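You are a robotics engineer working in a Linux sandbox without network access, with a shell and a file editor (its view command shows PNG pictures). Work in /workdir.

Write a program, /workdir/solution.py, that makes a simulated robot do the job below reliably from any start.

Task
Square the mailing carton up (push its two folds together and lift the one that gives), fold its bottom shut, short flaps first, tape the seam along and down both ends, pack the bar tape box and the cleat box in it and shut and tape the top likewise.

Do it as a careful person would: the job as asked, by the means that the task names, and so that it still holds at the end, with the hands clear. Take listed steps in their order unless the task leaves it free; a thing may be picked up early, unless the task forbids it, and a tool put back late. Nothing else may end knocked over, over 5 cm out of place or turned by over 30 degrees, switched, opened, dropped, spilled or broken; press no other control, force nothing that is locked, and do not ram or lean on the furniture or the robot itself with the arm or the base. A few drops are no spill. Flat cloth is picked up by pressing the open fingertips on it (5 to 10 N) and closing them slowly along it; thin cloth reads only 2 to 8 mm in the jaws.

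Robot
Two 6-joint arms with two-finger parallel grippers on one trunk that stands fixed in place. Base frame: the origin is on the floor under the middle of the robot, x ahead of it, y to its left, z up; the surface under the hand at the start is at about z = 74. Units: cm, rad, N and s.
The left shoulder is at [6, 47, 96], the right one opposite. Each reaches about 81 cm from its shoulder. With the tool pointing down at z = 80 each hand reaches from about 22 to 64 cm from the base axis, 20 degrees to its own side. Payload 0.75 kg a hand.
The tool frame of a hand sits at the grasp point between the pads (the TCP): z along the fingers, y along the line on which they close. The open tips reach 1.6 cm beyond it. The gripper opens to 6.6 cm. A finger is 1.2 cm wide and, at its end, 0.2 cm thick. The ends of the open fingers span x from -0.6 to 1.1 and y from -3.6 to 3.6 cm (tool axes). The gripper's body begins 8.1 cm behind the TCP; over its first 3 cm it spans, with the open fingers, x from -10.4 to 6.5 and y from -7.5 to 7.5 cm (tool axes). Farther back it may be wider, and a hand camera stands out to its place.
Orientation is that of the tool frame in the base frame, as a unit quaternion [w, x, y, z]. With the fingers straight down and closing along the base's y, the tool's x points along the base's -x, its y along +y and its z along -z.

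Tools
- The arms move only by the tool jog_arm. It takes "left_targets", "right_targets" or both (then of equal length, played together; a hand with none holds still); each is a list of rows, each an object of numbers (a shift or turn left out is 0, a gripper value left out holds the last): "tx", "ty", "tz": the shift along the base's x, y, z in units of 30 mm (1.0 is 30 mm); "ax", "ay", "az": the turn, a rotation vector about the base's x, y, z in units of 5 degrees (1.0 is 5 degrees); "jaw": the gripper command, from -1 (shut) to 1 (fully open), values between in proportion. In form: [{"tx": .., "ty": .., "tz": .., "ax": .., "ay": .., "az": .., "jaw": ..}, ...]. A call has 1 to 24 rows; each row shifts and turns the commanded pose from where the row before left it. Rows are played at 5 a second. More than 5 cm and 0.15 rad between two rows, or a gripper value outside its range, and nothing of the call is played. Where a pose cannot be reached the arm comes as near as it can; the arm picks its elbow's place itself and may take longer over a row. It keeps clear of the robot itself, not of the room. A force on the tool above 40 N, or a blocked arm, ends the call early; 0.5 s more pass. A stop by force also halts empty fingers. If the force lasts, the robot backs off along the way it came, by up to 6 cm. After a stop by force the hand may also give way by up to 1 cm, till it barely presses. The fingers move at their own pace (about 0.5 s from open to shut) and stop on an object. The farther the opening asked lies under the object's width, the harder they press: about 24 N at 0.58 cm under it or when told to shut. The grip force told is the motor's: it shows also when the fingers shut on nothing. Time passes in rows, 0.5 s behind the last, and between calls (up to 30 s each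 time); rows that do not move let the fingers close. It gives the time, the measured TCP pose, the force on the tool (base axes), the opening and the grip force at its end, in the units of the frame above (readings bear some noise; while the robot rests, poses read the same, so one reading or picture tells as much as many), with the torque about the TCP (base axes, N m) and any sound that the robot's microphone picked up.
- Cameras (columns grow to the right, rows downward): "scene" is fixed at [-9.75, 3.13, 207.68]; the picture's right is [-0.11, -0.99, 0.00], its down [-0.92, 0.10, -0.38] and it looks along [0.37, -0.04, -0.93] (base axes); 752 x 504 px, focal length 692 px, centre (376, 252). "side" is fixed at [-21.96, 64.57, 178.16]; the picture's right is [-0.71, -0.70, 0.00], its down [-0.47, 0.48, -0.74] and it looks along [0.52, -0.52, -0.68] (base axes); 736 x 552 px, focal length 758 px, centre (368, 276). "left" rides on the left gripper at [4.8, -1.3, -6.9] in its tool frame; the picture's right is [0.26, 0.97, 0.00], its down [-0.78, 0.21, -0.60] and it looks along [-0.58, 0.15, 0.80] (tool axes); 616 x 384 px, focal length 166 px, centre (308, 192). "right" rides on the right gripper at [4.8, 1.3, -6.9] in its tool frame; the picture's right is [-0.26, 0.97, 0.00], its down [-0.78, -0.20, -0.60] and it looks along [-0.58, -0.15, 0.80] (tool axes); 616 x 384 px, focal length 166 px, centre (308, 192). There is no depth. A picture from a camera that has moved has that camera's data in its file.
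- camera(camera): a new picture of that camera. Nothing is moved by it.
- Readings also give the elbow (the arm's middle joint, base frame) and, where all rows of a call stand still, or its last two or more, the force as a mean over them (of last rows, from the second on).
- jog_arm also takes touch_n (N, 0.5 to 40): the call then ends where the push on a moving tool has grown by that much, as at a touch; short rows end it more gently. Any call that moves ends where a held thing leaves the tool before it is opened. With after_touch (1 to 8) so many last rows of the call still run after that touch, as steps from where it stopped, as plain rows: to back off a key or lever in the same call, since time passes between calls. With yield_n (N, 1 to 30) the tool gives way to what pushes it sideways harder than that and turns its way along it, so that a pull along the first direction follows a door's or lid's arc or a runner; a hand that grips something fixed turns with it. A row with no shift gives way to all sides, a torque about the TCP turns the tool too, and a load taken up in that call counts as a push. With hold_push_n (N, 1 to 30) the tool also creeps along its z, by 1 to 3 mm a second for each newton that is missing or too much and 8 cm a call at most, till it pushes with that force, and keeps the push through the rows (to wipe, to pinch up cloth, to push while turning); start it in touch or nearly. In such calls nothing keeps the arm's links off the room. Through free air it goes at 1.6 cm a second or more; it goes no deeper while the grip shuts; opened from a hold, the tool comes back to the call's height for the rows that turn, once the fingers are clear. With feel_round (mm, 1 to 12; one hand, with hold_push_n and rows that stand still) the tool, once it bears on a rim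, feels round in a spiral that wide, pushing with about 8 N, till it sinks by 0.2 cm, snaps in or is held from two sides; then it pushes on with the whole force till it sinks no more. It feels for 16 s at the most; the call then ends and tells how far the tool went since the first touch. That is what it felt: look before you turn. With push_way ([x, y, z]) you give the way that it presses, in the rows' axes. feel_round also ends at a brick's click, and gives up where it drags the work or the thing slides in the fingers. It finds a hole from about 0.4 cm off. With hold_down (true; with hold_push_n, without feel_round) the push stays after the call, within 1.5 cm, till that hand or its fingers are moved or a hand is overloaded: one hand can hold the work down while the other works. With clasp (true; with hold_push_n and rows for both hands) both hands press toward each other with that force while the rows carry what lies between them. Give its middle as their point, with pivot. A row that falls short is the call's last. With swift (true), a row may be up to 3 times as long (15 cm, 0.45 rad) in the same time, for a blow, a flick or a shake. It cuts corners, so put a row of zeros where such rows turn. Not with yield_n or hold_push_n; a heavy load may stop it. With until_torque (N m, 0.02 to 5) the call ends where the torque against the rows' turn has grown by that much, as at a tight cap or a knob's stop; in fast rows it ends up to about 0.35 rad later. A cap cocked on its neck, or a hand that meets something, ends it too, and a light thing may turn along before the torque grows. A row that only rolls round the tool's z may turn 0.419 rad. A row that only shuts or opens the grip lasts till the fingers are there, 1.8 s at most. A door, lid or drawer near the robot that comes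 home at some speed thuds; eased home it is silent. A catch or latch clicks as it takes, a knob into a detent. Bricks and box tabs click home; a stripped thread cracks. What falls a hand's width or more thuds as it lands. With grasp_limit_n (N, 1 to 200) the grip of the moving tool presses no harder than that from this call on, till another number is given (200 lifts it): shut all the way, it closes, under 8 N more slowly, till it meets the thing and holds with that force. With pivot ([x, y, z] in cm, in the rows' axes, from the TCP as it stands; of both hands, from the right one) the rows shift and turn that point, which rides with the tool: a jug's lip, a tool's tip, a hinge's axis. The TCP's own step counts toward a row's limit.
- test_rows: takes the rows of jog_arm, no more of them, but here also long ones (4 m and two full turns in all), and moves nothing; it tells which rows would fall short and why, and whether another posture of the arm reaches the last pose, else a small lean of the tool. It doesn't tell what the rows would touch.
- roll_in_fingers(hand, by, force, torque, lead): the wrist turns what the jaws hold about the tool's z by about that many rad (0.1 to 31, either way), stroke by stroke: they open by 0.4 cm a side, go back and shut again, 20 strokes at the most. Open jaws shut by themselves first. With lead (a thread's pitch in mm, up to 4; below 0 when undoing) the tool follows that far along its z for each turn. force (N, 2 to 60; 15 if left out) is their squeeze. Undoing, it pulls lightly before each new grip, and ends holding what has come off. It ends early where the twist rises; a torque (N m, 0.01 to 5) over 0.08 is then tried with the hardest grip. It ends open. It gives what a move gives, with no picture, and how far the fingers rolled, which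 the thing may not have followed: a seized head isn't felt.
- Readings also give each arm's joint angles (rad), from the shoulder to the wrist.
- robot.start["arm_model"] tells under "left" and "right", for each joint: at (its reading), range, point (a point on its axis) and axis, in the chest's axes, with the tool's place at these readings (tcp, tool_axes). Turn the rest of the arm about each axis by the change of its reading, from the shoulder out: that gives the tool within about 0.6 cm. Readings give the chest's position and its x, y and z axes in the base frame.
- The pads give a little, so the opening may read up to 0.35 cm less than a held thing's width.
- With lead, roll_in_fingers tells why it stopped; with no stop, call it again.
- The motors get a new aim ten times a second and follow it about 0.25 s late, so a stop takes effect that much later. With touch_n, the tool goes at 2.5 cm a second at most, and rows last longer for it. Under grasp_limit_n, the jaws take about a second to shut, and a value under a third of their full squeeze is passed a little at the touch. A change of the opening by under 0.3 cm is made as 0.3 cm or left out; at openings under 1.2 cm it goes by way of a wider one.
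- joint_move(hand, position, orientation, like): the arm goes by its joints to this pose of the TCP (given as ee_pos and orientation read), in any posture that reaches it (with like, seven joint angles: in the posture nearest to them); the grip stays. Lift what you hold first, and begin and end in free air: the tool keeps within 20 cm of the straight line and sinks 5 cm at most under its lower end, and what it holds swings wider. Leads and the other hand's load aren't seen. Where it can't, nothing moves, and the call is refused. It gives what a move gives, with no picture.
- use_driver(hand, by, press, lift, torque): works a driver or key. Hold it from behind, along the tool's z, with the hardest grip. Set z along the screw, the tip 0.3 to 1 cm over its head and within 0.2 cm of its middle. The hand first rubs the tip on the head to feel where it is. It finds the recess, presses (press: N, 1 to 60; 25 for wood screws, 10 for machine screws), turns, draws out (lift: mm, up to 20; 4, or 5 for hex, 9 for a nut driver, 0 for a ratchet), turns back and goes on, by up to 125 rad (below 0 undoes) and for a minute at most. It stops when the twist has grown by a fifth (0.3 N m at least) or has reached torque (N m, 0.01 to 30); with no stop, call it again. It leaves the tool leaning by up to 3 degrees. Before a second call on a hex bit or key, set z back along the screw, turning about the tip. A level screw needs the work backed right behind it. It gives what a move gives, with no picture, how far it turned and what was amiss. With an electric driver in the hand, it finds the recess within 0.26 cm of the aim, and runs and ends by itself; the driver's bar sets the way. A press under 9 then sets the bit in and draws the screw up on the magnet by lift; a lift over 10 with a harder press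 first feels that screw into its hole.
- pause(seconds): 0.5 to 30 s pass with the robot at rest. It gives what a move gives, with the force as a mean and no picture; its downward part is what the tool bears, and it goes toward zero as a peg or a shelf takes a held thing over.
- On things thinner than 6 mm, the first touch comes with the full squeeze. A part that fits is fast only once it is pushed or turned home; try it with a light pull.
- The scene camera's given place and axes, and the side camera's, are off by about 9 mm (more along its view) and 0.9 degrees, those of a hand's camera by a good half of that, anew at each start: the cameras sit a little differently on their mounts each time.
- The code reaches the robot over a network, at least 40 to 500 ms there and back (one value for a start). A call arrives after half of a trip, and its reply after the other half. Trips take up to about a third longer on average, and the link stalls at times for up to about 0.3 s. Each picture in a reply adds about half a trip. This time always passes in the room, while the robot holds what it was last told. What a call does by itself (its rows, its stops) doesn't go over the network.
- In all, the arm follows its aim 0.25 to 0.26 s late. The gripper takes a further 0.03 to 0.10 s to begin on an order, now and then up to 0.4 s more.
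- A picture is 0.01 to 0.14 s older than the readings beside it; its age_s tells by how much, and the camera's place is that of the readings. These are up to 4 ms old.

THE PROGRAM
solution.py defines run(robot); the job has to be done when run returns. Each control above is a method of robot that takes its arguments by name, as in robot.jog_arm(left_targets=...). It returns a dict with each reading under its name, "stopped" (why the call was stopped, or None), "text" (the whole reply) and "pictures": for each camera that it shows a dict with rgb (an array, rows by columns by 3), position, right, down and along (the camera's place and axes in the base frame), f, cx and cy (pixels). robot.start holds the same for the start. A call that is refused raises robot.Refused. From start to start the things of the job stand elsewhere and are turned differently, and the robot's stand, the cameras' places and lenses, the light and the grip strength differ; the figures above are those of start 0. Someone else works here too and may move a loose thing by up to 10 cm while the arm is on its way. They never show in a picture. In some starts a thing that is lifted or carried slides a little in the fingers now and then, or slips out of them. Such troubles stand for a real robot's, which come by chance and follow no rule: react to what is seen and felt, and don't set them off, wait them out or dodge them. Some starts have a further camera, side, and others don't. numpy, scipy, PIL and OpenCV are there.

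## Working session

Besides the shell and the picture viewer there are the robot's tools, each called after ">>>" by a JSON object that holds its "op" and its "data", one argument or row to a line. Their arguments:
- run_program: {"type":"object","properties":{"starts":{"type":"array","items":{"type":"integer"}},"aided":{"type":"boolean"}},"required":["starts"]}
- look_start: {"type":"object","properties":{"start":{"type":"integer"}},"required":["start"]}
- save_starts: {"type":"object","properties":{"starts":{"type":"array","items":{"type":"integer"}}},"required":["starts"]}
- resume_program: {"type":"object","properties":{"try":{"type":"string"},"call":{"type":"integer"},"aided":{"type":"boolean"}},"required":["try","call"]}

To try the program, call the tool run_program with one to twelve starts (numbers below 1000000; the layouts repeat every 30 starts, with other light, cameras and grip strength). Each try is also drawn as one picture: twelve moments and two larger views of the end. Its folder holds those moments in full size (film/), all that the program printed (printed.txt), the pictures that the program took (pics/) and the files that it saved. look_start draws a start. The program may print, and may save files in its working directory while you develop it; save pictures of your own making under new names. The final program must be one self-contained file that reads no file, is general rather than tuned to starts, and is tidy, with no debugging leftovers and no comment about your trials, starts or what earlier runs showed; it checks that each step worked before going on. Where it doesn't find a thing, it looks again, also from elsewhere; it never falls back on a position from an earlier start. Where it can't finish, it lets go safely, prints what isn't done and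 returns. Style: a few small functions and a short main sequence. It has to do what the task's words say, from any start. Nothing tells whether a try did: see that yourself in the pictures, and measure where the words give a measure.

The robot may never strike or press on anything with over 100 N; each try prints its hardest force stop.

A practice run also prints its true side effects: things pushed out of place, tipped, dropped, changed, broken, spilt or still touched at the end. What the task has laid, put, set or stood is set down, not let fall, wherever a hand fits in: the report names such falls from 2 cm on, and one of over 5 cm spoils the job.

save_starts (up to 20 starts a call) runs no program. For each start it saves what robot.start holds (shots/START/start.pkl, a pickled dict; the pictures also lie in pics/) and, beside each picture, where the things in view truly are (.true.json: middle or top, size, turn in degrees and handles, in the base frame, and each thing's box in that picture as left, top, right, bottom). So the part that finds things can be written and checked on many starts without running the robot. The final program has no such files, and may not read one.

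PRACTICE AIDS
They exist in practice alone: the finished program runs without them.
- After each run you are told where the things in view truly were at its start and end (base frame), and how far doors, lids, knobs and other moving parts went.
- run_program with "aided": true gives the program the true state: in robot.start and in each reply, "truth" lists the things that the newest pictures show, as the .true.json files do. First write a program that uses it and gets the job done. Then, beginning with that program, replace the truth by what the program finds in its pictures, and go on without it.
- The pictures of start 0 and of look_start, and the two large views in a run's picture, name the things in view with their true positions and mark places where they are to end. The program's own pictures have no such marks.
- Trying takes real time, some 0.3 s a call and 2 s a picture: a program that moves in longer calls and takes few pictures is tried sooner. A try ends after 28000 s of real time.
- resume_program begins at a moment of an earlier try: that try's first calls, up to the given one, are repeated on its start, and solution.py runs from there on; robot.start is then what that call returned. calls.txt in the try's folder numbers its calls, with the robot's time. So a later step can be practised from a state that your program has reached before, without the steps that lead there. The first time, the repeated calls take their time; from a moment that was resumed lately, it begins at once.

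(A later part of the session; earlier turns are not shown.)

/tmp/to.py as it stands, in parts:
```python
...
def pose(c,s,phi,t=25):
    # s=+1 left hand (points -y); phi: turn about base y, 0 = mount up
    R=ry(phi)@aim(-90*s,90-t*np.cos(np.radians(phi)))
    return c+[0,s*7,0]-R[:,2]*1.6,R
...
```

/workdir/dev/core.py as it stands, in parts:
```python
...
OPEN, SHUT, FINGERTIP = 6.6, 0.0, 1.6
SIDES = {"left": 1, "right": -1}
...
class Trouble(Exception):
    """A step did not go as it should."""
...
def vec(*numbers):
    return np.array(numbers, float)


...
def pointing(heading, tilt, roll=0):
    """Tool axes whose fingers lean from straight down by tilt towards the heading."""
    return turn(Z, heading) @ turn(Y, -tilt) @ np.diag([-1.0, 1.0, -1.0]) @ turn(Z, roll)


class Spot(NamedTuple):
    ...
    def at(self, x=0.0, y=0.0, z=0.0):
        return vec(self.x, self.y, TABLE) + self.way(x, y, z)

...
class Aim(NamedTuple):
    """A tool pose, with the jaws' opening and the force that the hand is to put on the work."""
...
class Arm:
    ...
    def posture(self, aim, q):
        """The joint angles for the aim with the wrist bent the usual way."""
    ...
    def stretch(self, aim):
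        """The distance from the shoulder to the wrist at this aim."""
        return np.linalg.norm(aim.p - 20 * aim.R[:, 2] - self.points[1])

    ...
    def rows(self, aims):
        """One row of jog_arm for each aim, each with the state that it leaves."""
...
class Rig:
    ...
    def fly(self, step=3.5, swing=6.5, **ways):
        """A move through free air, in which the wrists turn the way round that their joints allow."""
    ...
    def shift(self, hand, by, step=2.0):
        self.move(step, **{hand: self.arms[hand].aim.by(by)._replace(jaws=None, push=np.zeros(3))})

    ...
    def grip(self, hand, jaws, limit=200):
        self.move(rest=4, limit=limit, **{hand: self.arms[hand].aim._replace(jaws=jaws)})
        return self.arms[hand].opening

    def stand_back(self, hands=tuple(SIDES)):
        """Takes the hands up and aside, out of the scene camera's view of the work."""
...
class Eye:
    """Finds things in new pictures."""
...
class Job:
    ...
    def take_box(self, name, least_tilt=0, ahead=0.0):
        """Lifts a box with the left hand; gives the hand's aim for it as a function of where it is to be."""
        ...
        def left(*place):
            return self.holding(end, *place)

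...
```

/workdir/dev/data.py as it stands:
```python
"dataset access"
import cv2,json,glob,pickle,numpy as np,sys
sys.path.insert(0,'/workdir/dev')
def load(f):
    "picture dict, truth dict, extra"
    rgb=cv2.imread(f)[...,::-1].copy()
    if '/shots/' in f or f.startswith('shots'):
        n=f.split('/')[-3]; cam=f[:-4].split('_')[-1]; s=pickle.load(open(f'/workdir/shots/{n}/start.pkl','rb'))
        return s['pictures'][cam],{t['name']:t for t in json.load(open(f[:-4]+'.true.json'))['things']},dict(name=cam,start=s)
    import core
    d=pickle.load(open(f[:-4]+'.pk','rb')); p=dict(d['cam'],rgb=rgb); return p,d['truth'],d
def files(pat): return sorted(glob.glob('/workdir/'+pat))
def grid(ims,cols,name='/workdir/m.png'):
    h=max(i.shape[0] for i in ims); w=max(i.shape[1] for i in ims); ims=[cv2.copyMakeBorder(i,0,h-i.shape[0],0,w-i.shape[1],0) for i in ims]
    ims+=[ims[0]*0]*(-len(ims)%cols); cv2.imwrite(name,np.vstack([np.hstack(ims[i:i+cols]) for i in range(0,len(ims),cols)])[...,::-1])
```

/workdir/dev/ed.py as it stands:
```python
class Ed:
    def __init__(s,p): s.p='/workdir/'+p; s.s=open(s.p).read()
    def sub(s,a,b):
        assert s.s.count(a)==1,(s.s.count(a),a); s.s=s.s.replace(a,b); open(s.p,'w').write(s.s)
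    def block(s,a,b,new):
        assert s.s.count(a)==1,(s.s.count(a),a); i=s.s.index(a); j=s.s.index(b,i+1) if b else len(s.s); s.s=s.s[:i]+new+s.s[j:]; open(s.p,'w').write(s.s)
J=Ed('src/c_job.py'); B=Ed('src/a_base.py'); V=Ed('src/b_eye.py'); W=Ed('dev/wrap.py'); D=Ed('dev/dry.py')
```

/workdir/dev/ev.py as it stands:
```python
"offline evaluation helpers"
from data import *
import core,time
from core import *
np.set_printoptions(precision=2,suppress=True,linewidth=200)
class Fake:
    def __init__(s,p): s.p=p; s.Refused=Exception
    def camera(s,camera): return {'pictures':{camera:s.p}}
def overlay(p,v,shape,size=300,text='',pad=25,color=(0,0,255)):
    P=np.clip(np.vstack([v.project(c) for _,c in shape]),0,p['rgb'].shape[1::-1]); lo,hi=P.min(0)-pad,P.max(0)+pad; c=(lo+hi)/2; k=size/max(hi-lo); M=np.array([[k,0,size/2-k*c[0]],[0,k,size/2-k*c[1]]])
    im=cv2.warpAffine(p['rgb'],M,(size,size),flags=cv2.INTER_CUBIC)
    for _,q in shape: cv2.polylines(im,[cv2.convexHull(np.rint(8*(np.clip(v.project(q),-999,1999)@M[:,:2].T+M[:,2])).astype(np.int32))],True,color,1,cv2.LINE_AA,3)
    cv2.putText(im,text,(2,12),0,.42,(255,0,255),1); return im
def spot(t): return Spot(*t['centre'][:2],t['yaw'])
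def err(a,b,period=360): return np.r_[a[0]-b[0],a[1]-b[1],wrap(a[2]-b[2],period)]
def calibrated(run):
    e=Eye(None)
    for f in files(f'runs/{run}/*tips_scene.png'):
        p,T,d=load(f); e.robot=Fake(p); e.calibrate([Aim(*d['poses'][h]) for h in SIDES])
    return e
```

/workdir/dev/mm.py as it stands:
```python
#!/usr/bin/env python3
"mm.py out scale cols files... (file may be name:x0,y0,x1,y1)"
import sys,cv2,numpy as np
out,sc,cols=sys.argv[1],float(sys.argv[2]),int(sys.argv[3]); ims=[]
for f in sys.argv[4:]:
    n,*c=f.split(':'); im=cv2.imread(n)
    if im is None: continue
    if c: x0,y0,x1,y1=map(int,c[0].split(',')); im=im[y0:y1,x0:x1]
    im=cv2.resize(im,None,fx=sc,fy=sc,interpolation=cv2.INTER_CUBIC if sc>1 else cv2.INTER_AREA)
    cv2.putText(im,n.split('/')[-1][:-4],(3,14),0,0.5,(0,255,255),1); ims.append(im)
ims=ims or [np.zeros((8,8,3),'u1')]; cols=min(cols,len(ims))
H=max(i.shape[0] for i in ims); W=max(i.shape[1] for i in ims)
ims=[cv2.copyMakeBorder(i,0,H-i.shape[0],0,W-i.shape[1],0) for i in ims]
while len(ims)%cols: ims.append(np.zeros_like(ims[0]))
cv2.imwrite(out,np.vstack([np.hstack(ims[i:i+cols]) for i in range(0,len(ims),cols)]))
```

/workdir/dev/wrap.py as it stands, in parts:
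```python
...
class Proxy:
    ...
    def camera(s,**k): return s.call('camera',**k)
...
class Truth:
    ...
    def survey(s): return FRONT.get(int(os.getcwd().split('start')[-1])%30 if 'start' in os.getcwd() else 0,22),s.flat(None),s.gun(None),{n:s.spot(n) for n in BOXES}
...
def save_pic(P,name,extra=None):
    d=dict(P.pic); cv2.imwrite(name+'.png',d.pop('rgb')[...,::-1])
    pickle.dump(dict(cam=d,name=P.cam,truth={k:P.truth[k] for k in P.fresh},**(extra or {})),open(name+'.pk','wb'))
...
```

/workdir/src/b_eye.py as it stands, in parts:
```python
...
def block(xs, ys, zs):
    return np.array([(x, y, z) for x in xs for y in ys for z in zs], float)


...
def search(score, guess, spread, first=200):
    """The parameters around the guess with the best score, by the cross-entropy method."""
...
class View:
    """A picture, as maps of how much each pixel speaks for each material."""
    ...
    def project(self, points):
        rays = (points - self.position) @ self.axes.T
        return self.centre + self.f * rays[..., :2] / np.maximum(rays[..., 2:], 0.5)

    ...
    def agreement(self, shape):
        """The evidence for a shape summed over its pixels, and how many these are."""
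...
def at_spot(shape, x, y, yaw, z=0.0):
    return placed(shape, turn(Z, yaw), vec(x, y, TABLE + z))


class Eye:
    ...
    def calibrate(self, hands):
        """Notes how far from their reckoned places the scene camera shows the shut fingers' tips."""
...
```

View /workdir/m.png

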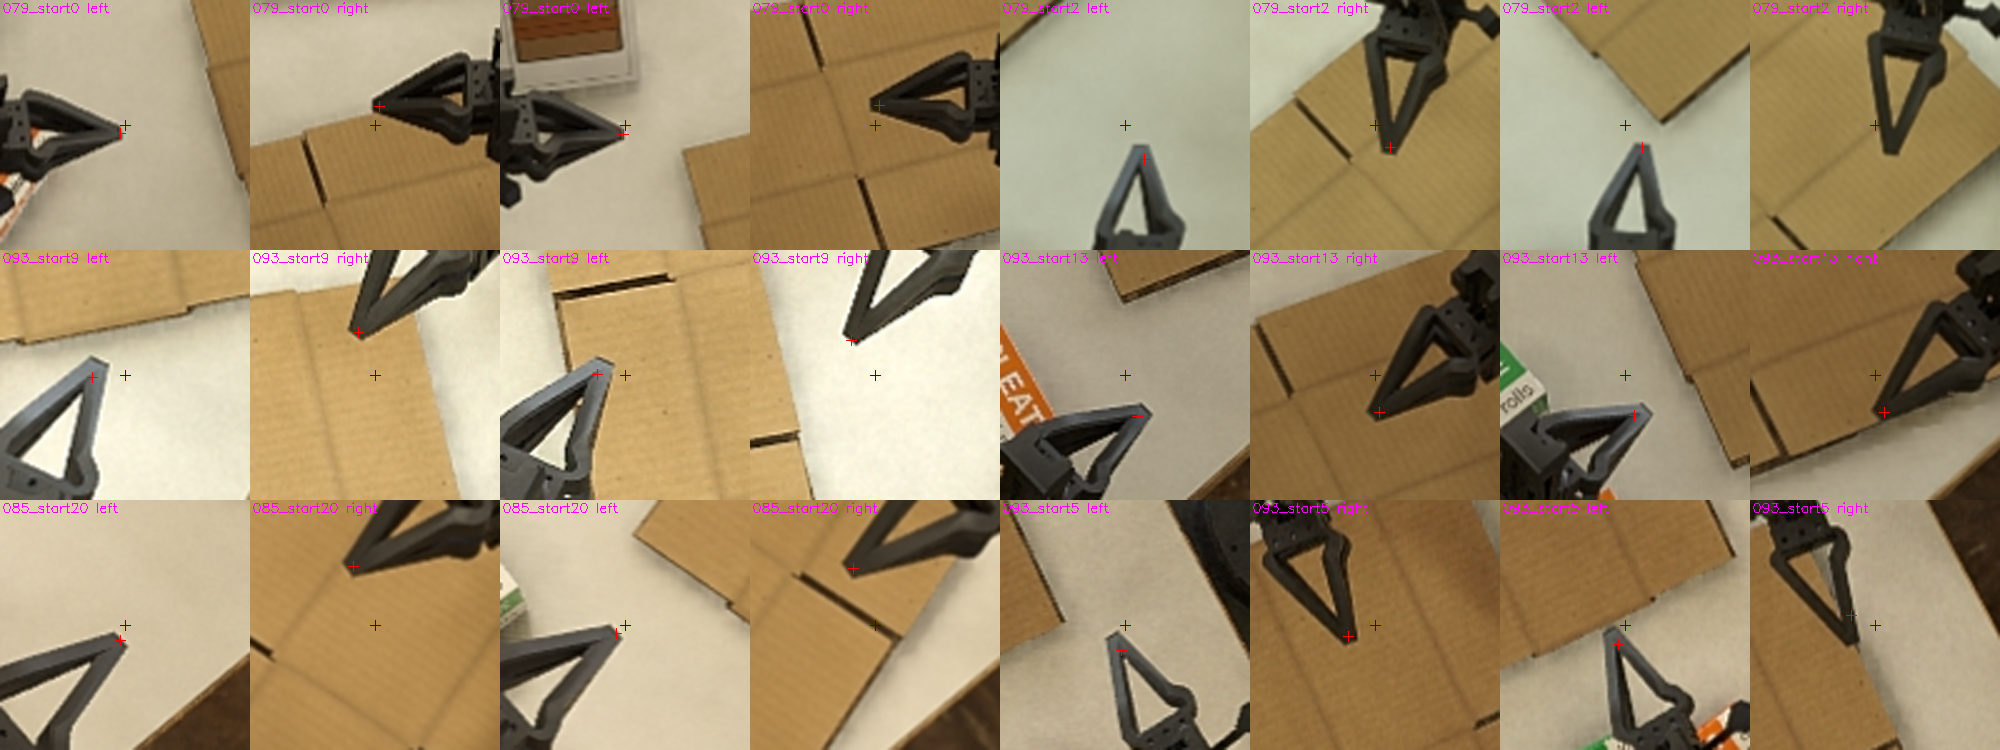

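```bash
cd /workdir && cat > dev/t1.py <<'E'
from ev import *
# flat outline: x of wall ends, flap ends, half depths
def flat(a,b,c,d,e,f):
    return [("card",block((-10-a,24+b),(-5.05,5.05),(0,.9))),("card",block((-10-c,10),(-e,e),(0,.35))),("card",block((4,24+d),(-e,e),(.8,1.15))),("card",block((-10-c,4),(-f,f),(.5,.9)))]
for r in ['079_start0','079_start2','093_start9','093_start13','085_start20','093_start5']:
    p,T,d=load(files(f'runs/{r}/*survey_scene.png')[0]); v=View(p); s=spot(T['mailing carton'])
    def sc(q):
        v.centre=vec(p['cx'],p['cy'])-.5+q[:2]; return v.agreement(at_spot(flat(.1,*q[3:]),s.x,s.y,s.yaw+q[2]))[0]
    q=search(sc,vec(0,0,0,0,-.3,-.5,12,11.6),(20,20,1,.7,.7,.7,.5,.5),2000); print(r,q,vec(*p['position']))
    sc(q)
    for f in files(f'runs/{r}/*tips_scene.png'):
        p2,T,d=load(f)
        for h in SIDES:
            e=Eye(Fake(p2)); a=Aim(*d['poses'][h]); e.calibrate([a]); tip=a.p+FINGERTIP*a.R[:,2]
            J=np.column_stack([v.project(tip+u)-v.project(tip) for u in(X,Y)])
            if e.offsets: print('   ',h,tip,np.linalg.solve(J,e.offsets[0]-q[:2]))
E
python3 dev/t1.py
```

```text
079_start0 [-3.63 -1.64  0.41 -0.21 -0.23 -0.71 11.96 11.42] [ -9.75   3.13 207.68]
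    left [35.63  2.06 88.22] [-1.04 -0.27]
    right [ 47.61 -21.73  88.8 ] [ 1.08 -1.23]
    left [48.25  0.28 88.51] [-1.19 -0.48]
    right [ 36.27 -20.03  89.22] [ 1.15 -1.19]
079_start2 [ 1.14  8.01 -0.06 -0.42 -0.27 -0.93 11.92 11.41] [ 41.89  25.82 193.62]
    left [35.88  1.94 88.63] [-1.13  0.79]
    right [ 47.53 -21.83  88.58] [-0.87  0.1 ]
    left [47.92  0.14 88.43] [-0.92  0.02]
093_start9 [-6.71 -6.73 -0.36 -0.13 -0.31 -0.61 11.94 11.3 ] [ 32.94  19.48 171.99]
    left [35.58  2.22 88.27] [0.16 1.23]
    right [ 47.6 -22.1  88.3] [ 0.71 -1.34]
    left [48.09  0.12 88.53] [-0.    0.99]
    right [ 36.14 -19.82  89.51] [ 0.77 -0.7 ]
093_start13 [-1.96  6.73  0.99 -0.44 -0.34 -0.89 11.87 11.26] [ 17.14  24.69 186.49]
    left [35.93  2.02 88.5 ] [-1.78  0.24]
    right [ 47.62 -21.93  88.48] [-1.48  0.61]
    left [48.05  0.23 88.53] [-1.8   0.32]
    right [ 36.12 -19.91  89.4 ] [-1.55  0.33]
085_start20 [-10.95  -5.38   0.42   0.66  -0.29   0.1   12.26  11.75] [ 27.32   9.39 174.3 ]
    left [35.66  2.06 88.37] [-1.81 -0.01]
    right [ 47.53 -21.88  88.47] [ 1.76 -1.93]
    left [48.18  0.27 88.52] [-1.53 -0.04]
    right [ 36.27 -20.03  89.26] [ 1.51 -1.77]
093_start5 [-9.27  7.96 -1.51  0.07 -0.38 -0.33 12.08 11.26] [ 43.27  -0.23 192.43]
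    left [35.92  1.88 88.62] [-1.01  0.96]
    right [ 47.57 -22.06  88.51] [-0.05 -0.59]
    left [48.16  0.21 88.38] [-0.98  0.49]
    right [ 36.33 -19.93  89.49] [-0.93 -1.79]
```

```bash
cd /workdir && cat > dev/tour.py <<'E'
from wrap import *
def tour(job,P):
    rig=job.rig; rnd_=np.random.default_rng(1); job.survey(); f=job.carton
    def reach(h,a):
        try: q=rig.arms[h].posture(a,rig.arms[h].q); return rig.arms[h].stretch(a)<57 and q[4]>0.3 and q[1]<1.2
        except Trouble: return False
    for h,side in SIDES.items():
        rig.stand_back(); k=0
        while k<9:
            R=pointing(rnd_.uniform(-100,-10)*side,rnd_.uniform(0,50),rnd_.uniform(-100,100)); tgt=f.at()+rnd_.normal(0,2,3)*(1,1,0)
            a=Aim(tgt-R@vec(2,0,rnd_.uniform(18,28)),R,OPEN)
            if a.p[2]<90 or a.p[0]>50 or (a.p-10*R[:,2])[0]>50 or not reach(h,a): continue
            try: rig.fly(**{h:a})
            except Trouble as e: print(e); continue
            k+=1; P.camera(camera=h); save_pic(P,'t_%s_%02d'%(h,k),dict(pose=tuple(rig.arms[h].pose[:2]),q=rig.arms[h].q,all=dict(P.truth)))
    rig.stand_back(); job.take_box('cleat box'); rig.grip('left',SHUT,limit=20); rows=[]; rig.shift('left',10*Z)
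    while len(rows)<34:
        a=Aim(vec(rnd_.uniform(30,46),rnd_.uniform(-14,18),rnd_.uniform(90,99)),pointing(rnd_.uniform(-110,20),rnd_.uniform(0,85),rnd_.uniform(-100,100)))
        if not reach('left',a): continue
        try: rig.fly(left=a)
        except Trouble as e: print(e); continue
        P.camera(camera='scene'); rows.append(dict(pose=tuple(rig.left.pose[:2]),q=rig.left.q,box=P.T('cleat box') if 'cleat box' in P.fresh else None,torque=rig.left.torque))
        pickle.dump(rows,open('tour.pkl','wb'))
    raise Trouble('done')
E
PYTHONPATH=dev python3 - <<'E'
from ed import *
J.block('''        for marks in (((36, 2, 89)''','''        self.gun_home = self.gun''','')
E
dev/prep "x=import tour; tour.tour(job,P)"
```

```text
(no output)
```

>>> {"op": "run_program", "data": {
  "starts": [9,13,20],
  "aided": true
}}

```text
start 9: the program ran to its end; ended at 323 s after 137 calls; force stops 0; side effects: mail cleats was dropped, not set down; cleat box was let fall 16 cm into its place; picture: runs/103_start9/film.png
truly, at the start (base frame, cm): mailing carton middle [43.7, -9.6, 74.2], turned -48.0 degrees; bar tape box middle [52.0, 12.0, 76.5], turned -90.0 degrees; mailing carton inside top [40.4, -12.6, 81.3], turned -48.0 degrees; cleat box middle [41.8, 11.4, 75.5], turned -82.0 degrees; mailing carton left bottom flap middle [35.6, -13.0, 74.8], turned to 0.0 degrees (shut 90.0, open 0.0); mailing carton front bottom flap middle [37.3, -15.5, 74.2], turned to 0.0 degrees (shut 90.0, open 0.0); mailing carton left wall middle [41.7, -7.4, 74.8], turned to 2.0 degrees (shut 90.0, open 0.0); mailing carton back bottom flap middle [46.7, -25.8, 75.1], turned to 0.0 degrees (shut 90.0, open 0.0); mailing carton back wall middle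 [53.1, -20.0, 75.1], turned to 178.0 degrees (shut 90.0, open 0.0); mailing carton left top flap middle [47.8, -1.9, 74.8], turned to 0.0 degrees (shut 90.0, open 0.0); mailing carton front top flap middle [50.1, -3.8, 74.2], turned to 0.0 degrees (shut 90.0, open 0.0); mailing carton back top flap middle [59.5, -14.2, 75.1], turned to 0.0 degrees (shut 90.0, open 0.0); red tape gun middle [46.1, -50.5, 76.9], turned 11.0 degrees
truly, at the end (base frame, cm): mailing carton middle [43.8, -9.7, 74.2], turned -48.0 degrees; bar tape box middle [52.0, 12.0, 76.5], turned -90.0 degrees; mailing carton inside top [40.5, -12.7, 81.3], turned -48.0 degrees; cleat box middle [42.8, 4.3, 76.0], turned 29.0 degrees; mailing carton left wall middle [41.7, -7.5, 74.8], turned to 2.0 degrees (shut 90.0, open 0.0); mailing carton left top flap middle [47.8, -1.9, 74.8], turned to 0.4 degrees (shut 90.0, open 0.0); mailing carton left bottom flap middle [35.6, -13.0, 74.8], turned to 0.0 degrees (shut 90.0, open 0.0); mailing carton front top flap middle [50.1, -3.9, 74.2], turned to 0.1 degrees (shut 90.0, open 0.0); mailing carton front bottom flap middle [37.4, -15.5, 74.2], turned to 0.0 degrees (shut 90.0, open 0.0); red tape gun middle [46.1, -50.5, 76.9], turned 11.0 degrees; mailing carton back wall middle [53.2, -20.1, 75.1], turned to 178.0 degrees (shut 90.0, open 0.0); mailing carton back top flap middle [59.6, -14.2, 75.1], turned to 0.0 degrees (shut 90.0, open 0.0); mailing carton back bottom flap middle [46.8, -25.9, 75.1], turned to 0.0 degrees (shut 90.0, open 0.0)
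truly, parts that move: mailing carton left bottom flap turns from 90 (shut) to 0 (open) degrees: 0 at the start, 0 to 0 on the way, 0 at the end; mailing carton front bottom flap turns from 90 (shut) to 0 (open) degrees: 0 at the start, 0 to 0 on the way, 0 at the end; mailing carton left wall turns from 90 (shut) to 0 (open) degrees: 2 at the start, 2 to 2 on the way, 2 at the end; mailing carton back bottom flap turns from 90 (shut) to 0 (open) degrees: 0 at the start, 0 to 0 on the way, 0 at the end; mailing carton back wall turns from 90 (shut) to 0 (open) degrees: 178 at the start, 178 to 178 on the way, 178 at the end; mailing carton left top flap turns from 90 (shut) to 0 (open) degrees: 0 at the start, 0 to 0.4 on the way, 0.4 at the end; mailing carton front top flap turns from 90 (shut) to 0 (open) degrees: 0 at the start, 0 to 0.1 on the way, 0.1 at the end; mailing carton back top flap turns from 90 (shut) to 0 (open) degrees: 0 at the start, 0 to 0 on the way, 0 at the end

start 13: the program ran to its end; ended at 309 s after 133 calls; force stops 0; side effects: mail cleats is still touched; picture: runs/103_start13/film.png
truly, at the start (base frame, cm): mailing carton middle [51.6, -18.6, 74.2], turned -109.0 degrees; bar tape box middle [57.0, 7.0, 76.5], turned -90.0 degrees; mailing carton inside top [47.3, -17.2, 81.3], turned -109.0 degrees; cleat box middle [42.8, 5.5, 75.5], turned 169.0 degrees; mailing carton back bottom flap middle [38.9, -29.1, 75.1], turned to 0.0 degrees (shut 90.0, open 0.0); mailing carton back wall middle [47.1, -31.9, 75.1], turned to 178.0 degrees (shut 90.0, open 0.0); mailing carton front bottom flap middle [43.4, -15.9, 74.2], turned to 0.0 degrees (shut 90.0, open 0.0); mailing carton left bottom flap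 middle [44.7, -13.2, 74.8], turned to 0.0 degrees (shut 90.0, open 0.0); mailing carton left wall middle [52.5, -15.8, 74.8], turned to 2.0 degrees (shut 90.0, open 0.0); mailing carton back top flap middle [55.3, -34.7, 75.1], turned to 0.0 degrees (shut 90.0, open 0.0); mailing carton front top flap middle [59.7, -21.4, 74.2], turned to 0.0 degrees (shut 90.0, open 0.0); mailing carton left top flap middle [60.3, -18.4, 74.8], turned to 0.0 degrees (shut 90.0, open 0.0); red tape gun middle [52.4, -57.2, 76.9], turned 11.0 degrees
truly, at the end (base frame, cm): mailing carton middle [51.6, -18.6, 74.2], turned -109.0 degrees; bar tape box middle [57.0, 7.0, 76.5], turned -90.0 degrees; mailing carton inside top [47.3, -17.2, 81.3], turned -109.0 degrees; cleat box middle [45.7, -12.6, 92.7], turned -119.0 degrees; mailing carton left bottom flap middle [44.7, -13.2, 74.8], turned to 0.0 degrees (shut 90.0, open 0.0); mailing carton front bottom flap middle [43.4, -15.9, 74.2], turned to 0.0 degrees (shut 90.0, open 0.0); mailing carton left wall middle [52.5, -15.8, 74.8], turned to 2.0 degrees (shut 90.0, open 0.0); mailing carton left top flap middle [60.3, -18.4, 74.8], turned to 0.0 degrees (shut 90.0, open 0.0); mailing carton front top flap middle [59.7, -21.4, 74.2], turned to 0.0 degrees (shut 90.0, open 0.0); mailing carton back bottom flap middle [38.9, -29.1, 75.1], turned to 0.0 degrees (shut 90.0, open 0.0); mailing carton back wall middle [47.1, -31.9, 75.1], turned to 178.0 degrees (shut 90.0, open 0.0); mailing carton back top flap middle [55.3, -34.7, 75.1], turned to 0.0 degrees (shut 90.0, open 0.0); red tape gun middle [52.4, -57.2, 76.9], turned 11.0 degrees; carton leaflet middle [85.2, -0.7, 87.3], turned -105.0 degrees
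truly, parts that move: mailing carton back bottom flap turns from 90 (shut) to 0 (open) degrees: 0 at the start, 0 to 0 on the way, 0 at the end; mailing carton back wall turns from 90 (shut) to 0 (open) degrees: 178 at the start, 178 to 178 on the way, 178 at the end; mailing carton front bottom flap turns from 90 (shut) to 0 (open) degrees: 0 at the start, 0 to 0 on the way, 0 at the end; mailing carton left bottom flap turns from 90 (shut) to 0 (open) degrees: 0 at the start, 0 to 0 on the way, 0 at the end; mailing carton left wall turns from 90 (shut) to 0 (open) degrees: 2 at the start, 2 to 2 on the way, 2 at the end; mailing carton back top flap turns from 90 (shut) to 0 (open) degrees: 0 at the start, 0 to 0 on the way, 0 at the end; mailing carton front top flap turns from 90 (shut) to 0 (open) degrees: 0 at the start, 0 to 0 on the way, 0 at the end; mailing carton left top flap turns from 90 (shut) to 0 (open) degrees: 0 at the start, 0 to 0 on the way, 0 at the end

start 20: the program ran to its end; ended at 291 s after 129 calls; force stops 0; side effects: mail cleats is still touched; picture: runs/103_start20/film.png
truly, at the start (base frame, cm): mailing carton middle [45.1, -18.7, 74.2], turned -74.0 degrees; bar tape box middle [57.0, 7.0, 76.5], turned -90.0 degrees; mailing carton inside top [40.9, -19.9, 81.3], turned -74.0 degrees; cleat box middle [45.2, 9.9, 75.5], turned 6.0 degrees; mailing carton back bottom flap middle [40.7, -34.5, 75.1], turned to 0.0 degrees (shut 90.0, open 0.0); mailing carton back wall middle [49.0, -32.1, 75.1], turned to 178.0 degrees (shut 90.0, open 0.0); mailing carton front bottom flap middle [36.8, -21.1, 74.2], turned to 0.0 degrees (shut 90.0, open 0.0); mailing carton left bottom flap middle [36.4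, -18.1, 74.8], turned to 0.0 degrees (shut 90.0, open 0.0); mailing carton right bottom flap middle [41.9, -37.3, 74.4], turned to -0.0 degrees (shut 90.0, open 0.0); mailing carton left wall middle [44.3, -15.8, 74.8], turned to 2.0 degrees (shut 90.0, open 0.0); mailing carton right wall middle [49.9, -35.0, 74.4], turned to 2.0 degrees (shut 90.0, open 0.0); mailing carton back top flap middle [57.3, -29.7, 75.1], turned to 0.0 degrees (shut 90.0, open 0.0); mailing carton front top flap middle [53.4, -16.3, 74.2], turned to 0.0 degrees (shut 90.0, open 0.0); mailing carton left top flap middle [52.2, -13.5, 74.8], turned to 0.0 degrees (shut 90.0, open 0.0); red tape gun middle [50.6, -51.9, 76.9], turned 14.0 degrees
truly, at the end (base frame, cm): mailing carton middle [45.1, -18.7, 74.2], turned -74.0 degrees; bar tape box middle [57.0, 7.0, 76.5], turned -90.0 degrees; mailing carton inside top [40.9, -19.9, 81.3], turned -74.0 degrees; cleat box middle [45.1, 13.0, 92.0], turned -154.0 degrees; mailing carton back bottom flap middle [40.7, -34.5, 75.1], turned to 0.0 degrees (shut 90.0, open 0.0); mailing carton right bottom flap middle [41.9, -37.3, 74.4], turned to -0.0 degrees (shut 90.0, open 0.0); mailing carton left top flap middle [52.2, -13.5, 74.8], turned to 0.0 degrees (shut 90.0, open 0.0); mailing carton left wall middle [44.3, -15.8, 74.8], turned to 2.0 degrees (shut 90.0, open 0.0); mailing carton back wall middle [49.0, -32.1, 75.1], turned to 178.0 degrees (shut 90.0, open 0.0); mailing carton right wall middle [49.9, -35.0, 74.4], turned to 2.0 degrees (shut 90.0, open 0.0); mailing carton front bottom flap middle [36.8, -21.1, 74.2], turned to 0.0 degrees (shut 90.0, open 0.0); mailing carton front top flap middle [53.4, -16.3, 74.2], turned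 to 0.0 degrees (shut 90.0, open 0.0); red tape gun middle [50.6, -51.9, 76.9], turned 14.0 degrees; mailing carton left bottom flap middle [36.4, -18.1, 74.8], turned to 0.0 degrees (shut 90.0, open 0.0); carton leaflet middle [82.0, -0.1, 87.3], turned -97.0 degrees; mailing carton back top flap middle [57.3, -29.7, 75.1], turned to 0.0 degrees (shut 90.0, open 0.0)
truly, parts that move: mailing carton back bottom flap turns from 90 (shut) to 0 (open) degrees: 0 at the start, 0 to 0 on the way, 0 at the end; mailing carton back wall turns from 90 (shut) to 0 (open) degrees: 178 at the start, 178 to 178 on the way, 178 at the end; mailing carton front bottom flap turns from 90 (shut) to 0 (open) degrees: 0 at the start, 0 to 0 on the way, 0 at the end; mailing carton left bottom flap turns from 90 (shut) to 0 (open) degrees: 0 at the start, 0 to 0 on the way, 0 at the end; mailing carton right bottom flap turns from 90 (shut) to 0 (open) degrees: -0 at the start, -0 to -0 on the way, -0 at the end; mailing carton left wall turns from 90 (shut) to 0 (open) degrees: 2 at the start, 2 to 2 on the way, 2 at the end; mailing carton right wall turns from 90 (shut) to 0 (open) degrees: 2 at the start, 2 to 2 on the way, 2 at the end; mailing carton back top flap turns from 90 (shut) to 0 (open) degrees: 0 at the start, 0 to 0 on the way, 0 at the end
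```

```bash
cd /workdir && for d in runs/103*; do tail -4 $d/log.txt | cut -c1-200; done; python3 dev/mm.py m.png 0.5 6 runs/103_start13/t_*.png; python3 -c "
import pickle;r=pickle.load(open('runs/103_start13/tour.pkl','rb'));print(len(r),r[3])"
```

```text
  see 49 box (42.8, 5.5, 169.0) 
TROUBLE x done [('<module>', 1), ('tour', 24)]
box [51.6, -18.6, 74.2] yaw -109 tilt 0 wall 2.0  z:0.8,1.1,- b:0,-0,0,0 t:0,-0,0,0
end 133 real 432
a way is out of the arm's reach
TROUBLE x done [('<module>', 1), ('tour', 24)]
box [45.1, -18.7, 74.2] yaw -74 tilt 0 wall 2.0  z:0.8,1.1,0.4 b:0,-0,0,0 t:0,?,0,0
end 129 real 395
stopped in row 24 (left hand): the held thing left the tool; the commanded pose is now the measured one
TROUBLE x done [('<module>', 1), ('tour', 24)]
box [43.8, -9.7, 74.2] yaw -48 tilt 0 wall 2.0  z:0.8,1.1,- b:0,?,0,0 t:0,?,0,0
end 137 real 438
34 {'pose': (array([44.22, 17.46, 94.44]), array([[ 0.44051184,  0.61413058,  0.65482284],
       [ 0.46538767,  0.46753   , -0.75155174],
       [-0.76770023,  0.63581392, -0.0798563 ]])), 'q': array([0.524, 0.321, 2.337, 2.756, 1.037, 2.627]), 'box': {'name': 'cleat box', 'centre': [43.7, 15.2, 94.0], 'size': [9.5, 4.8, 3.0], 'yaw': 46.0, 'tilt': 82, 'foot_top_z': [88.7, 99.4]}, 'torque': array([ 0.01, -0.23, -0.08])}
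```

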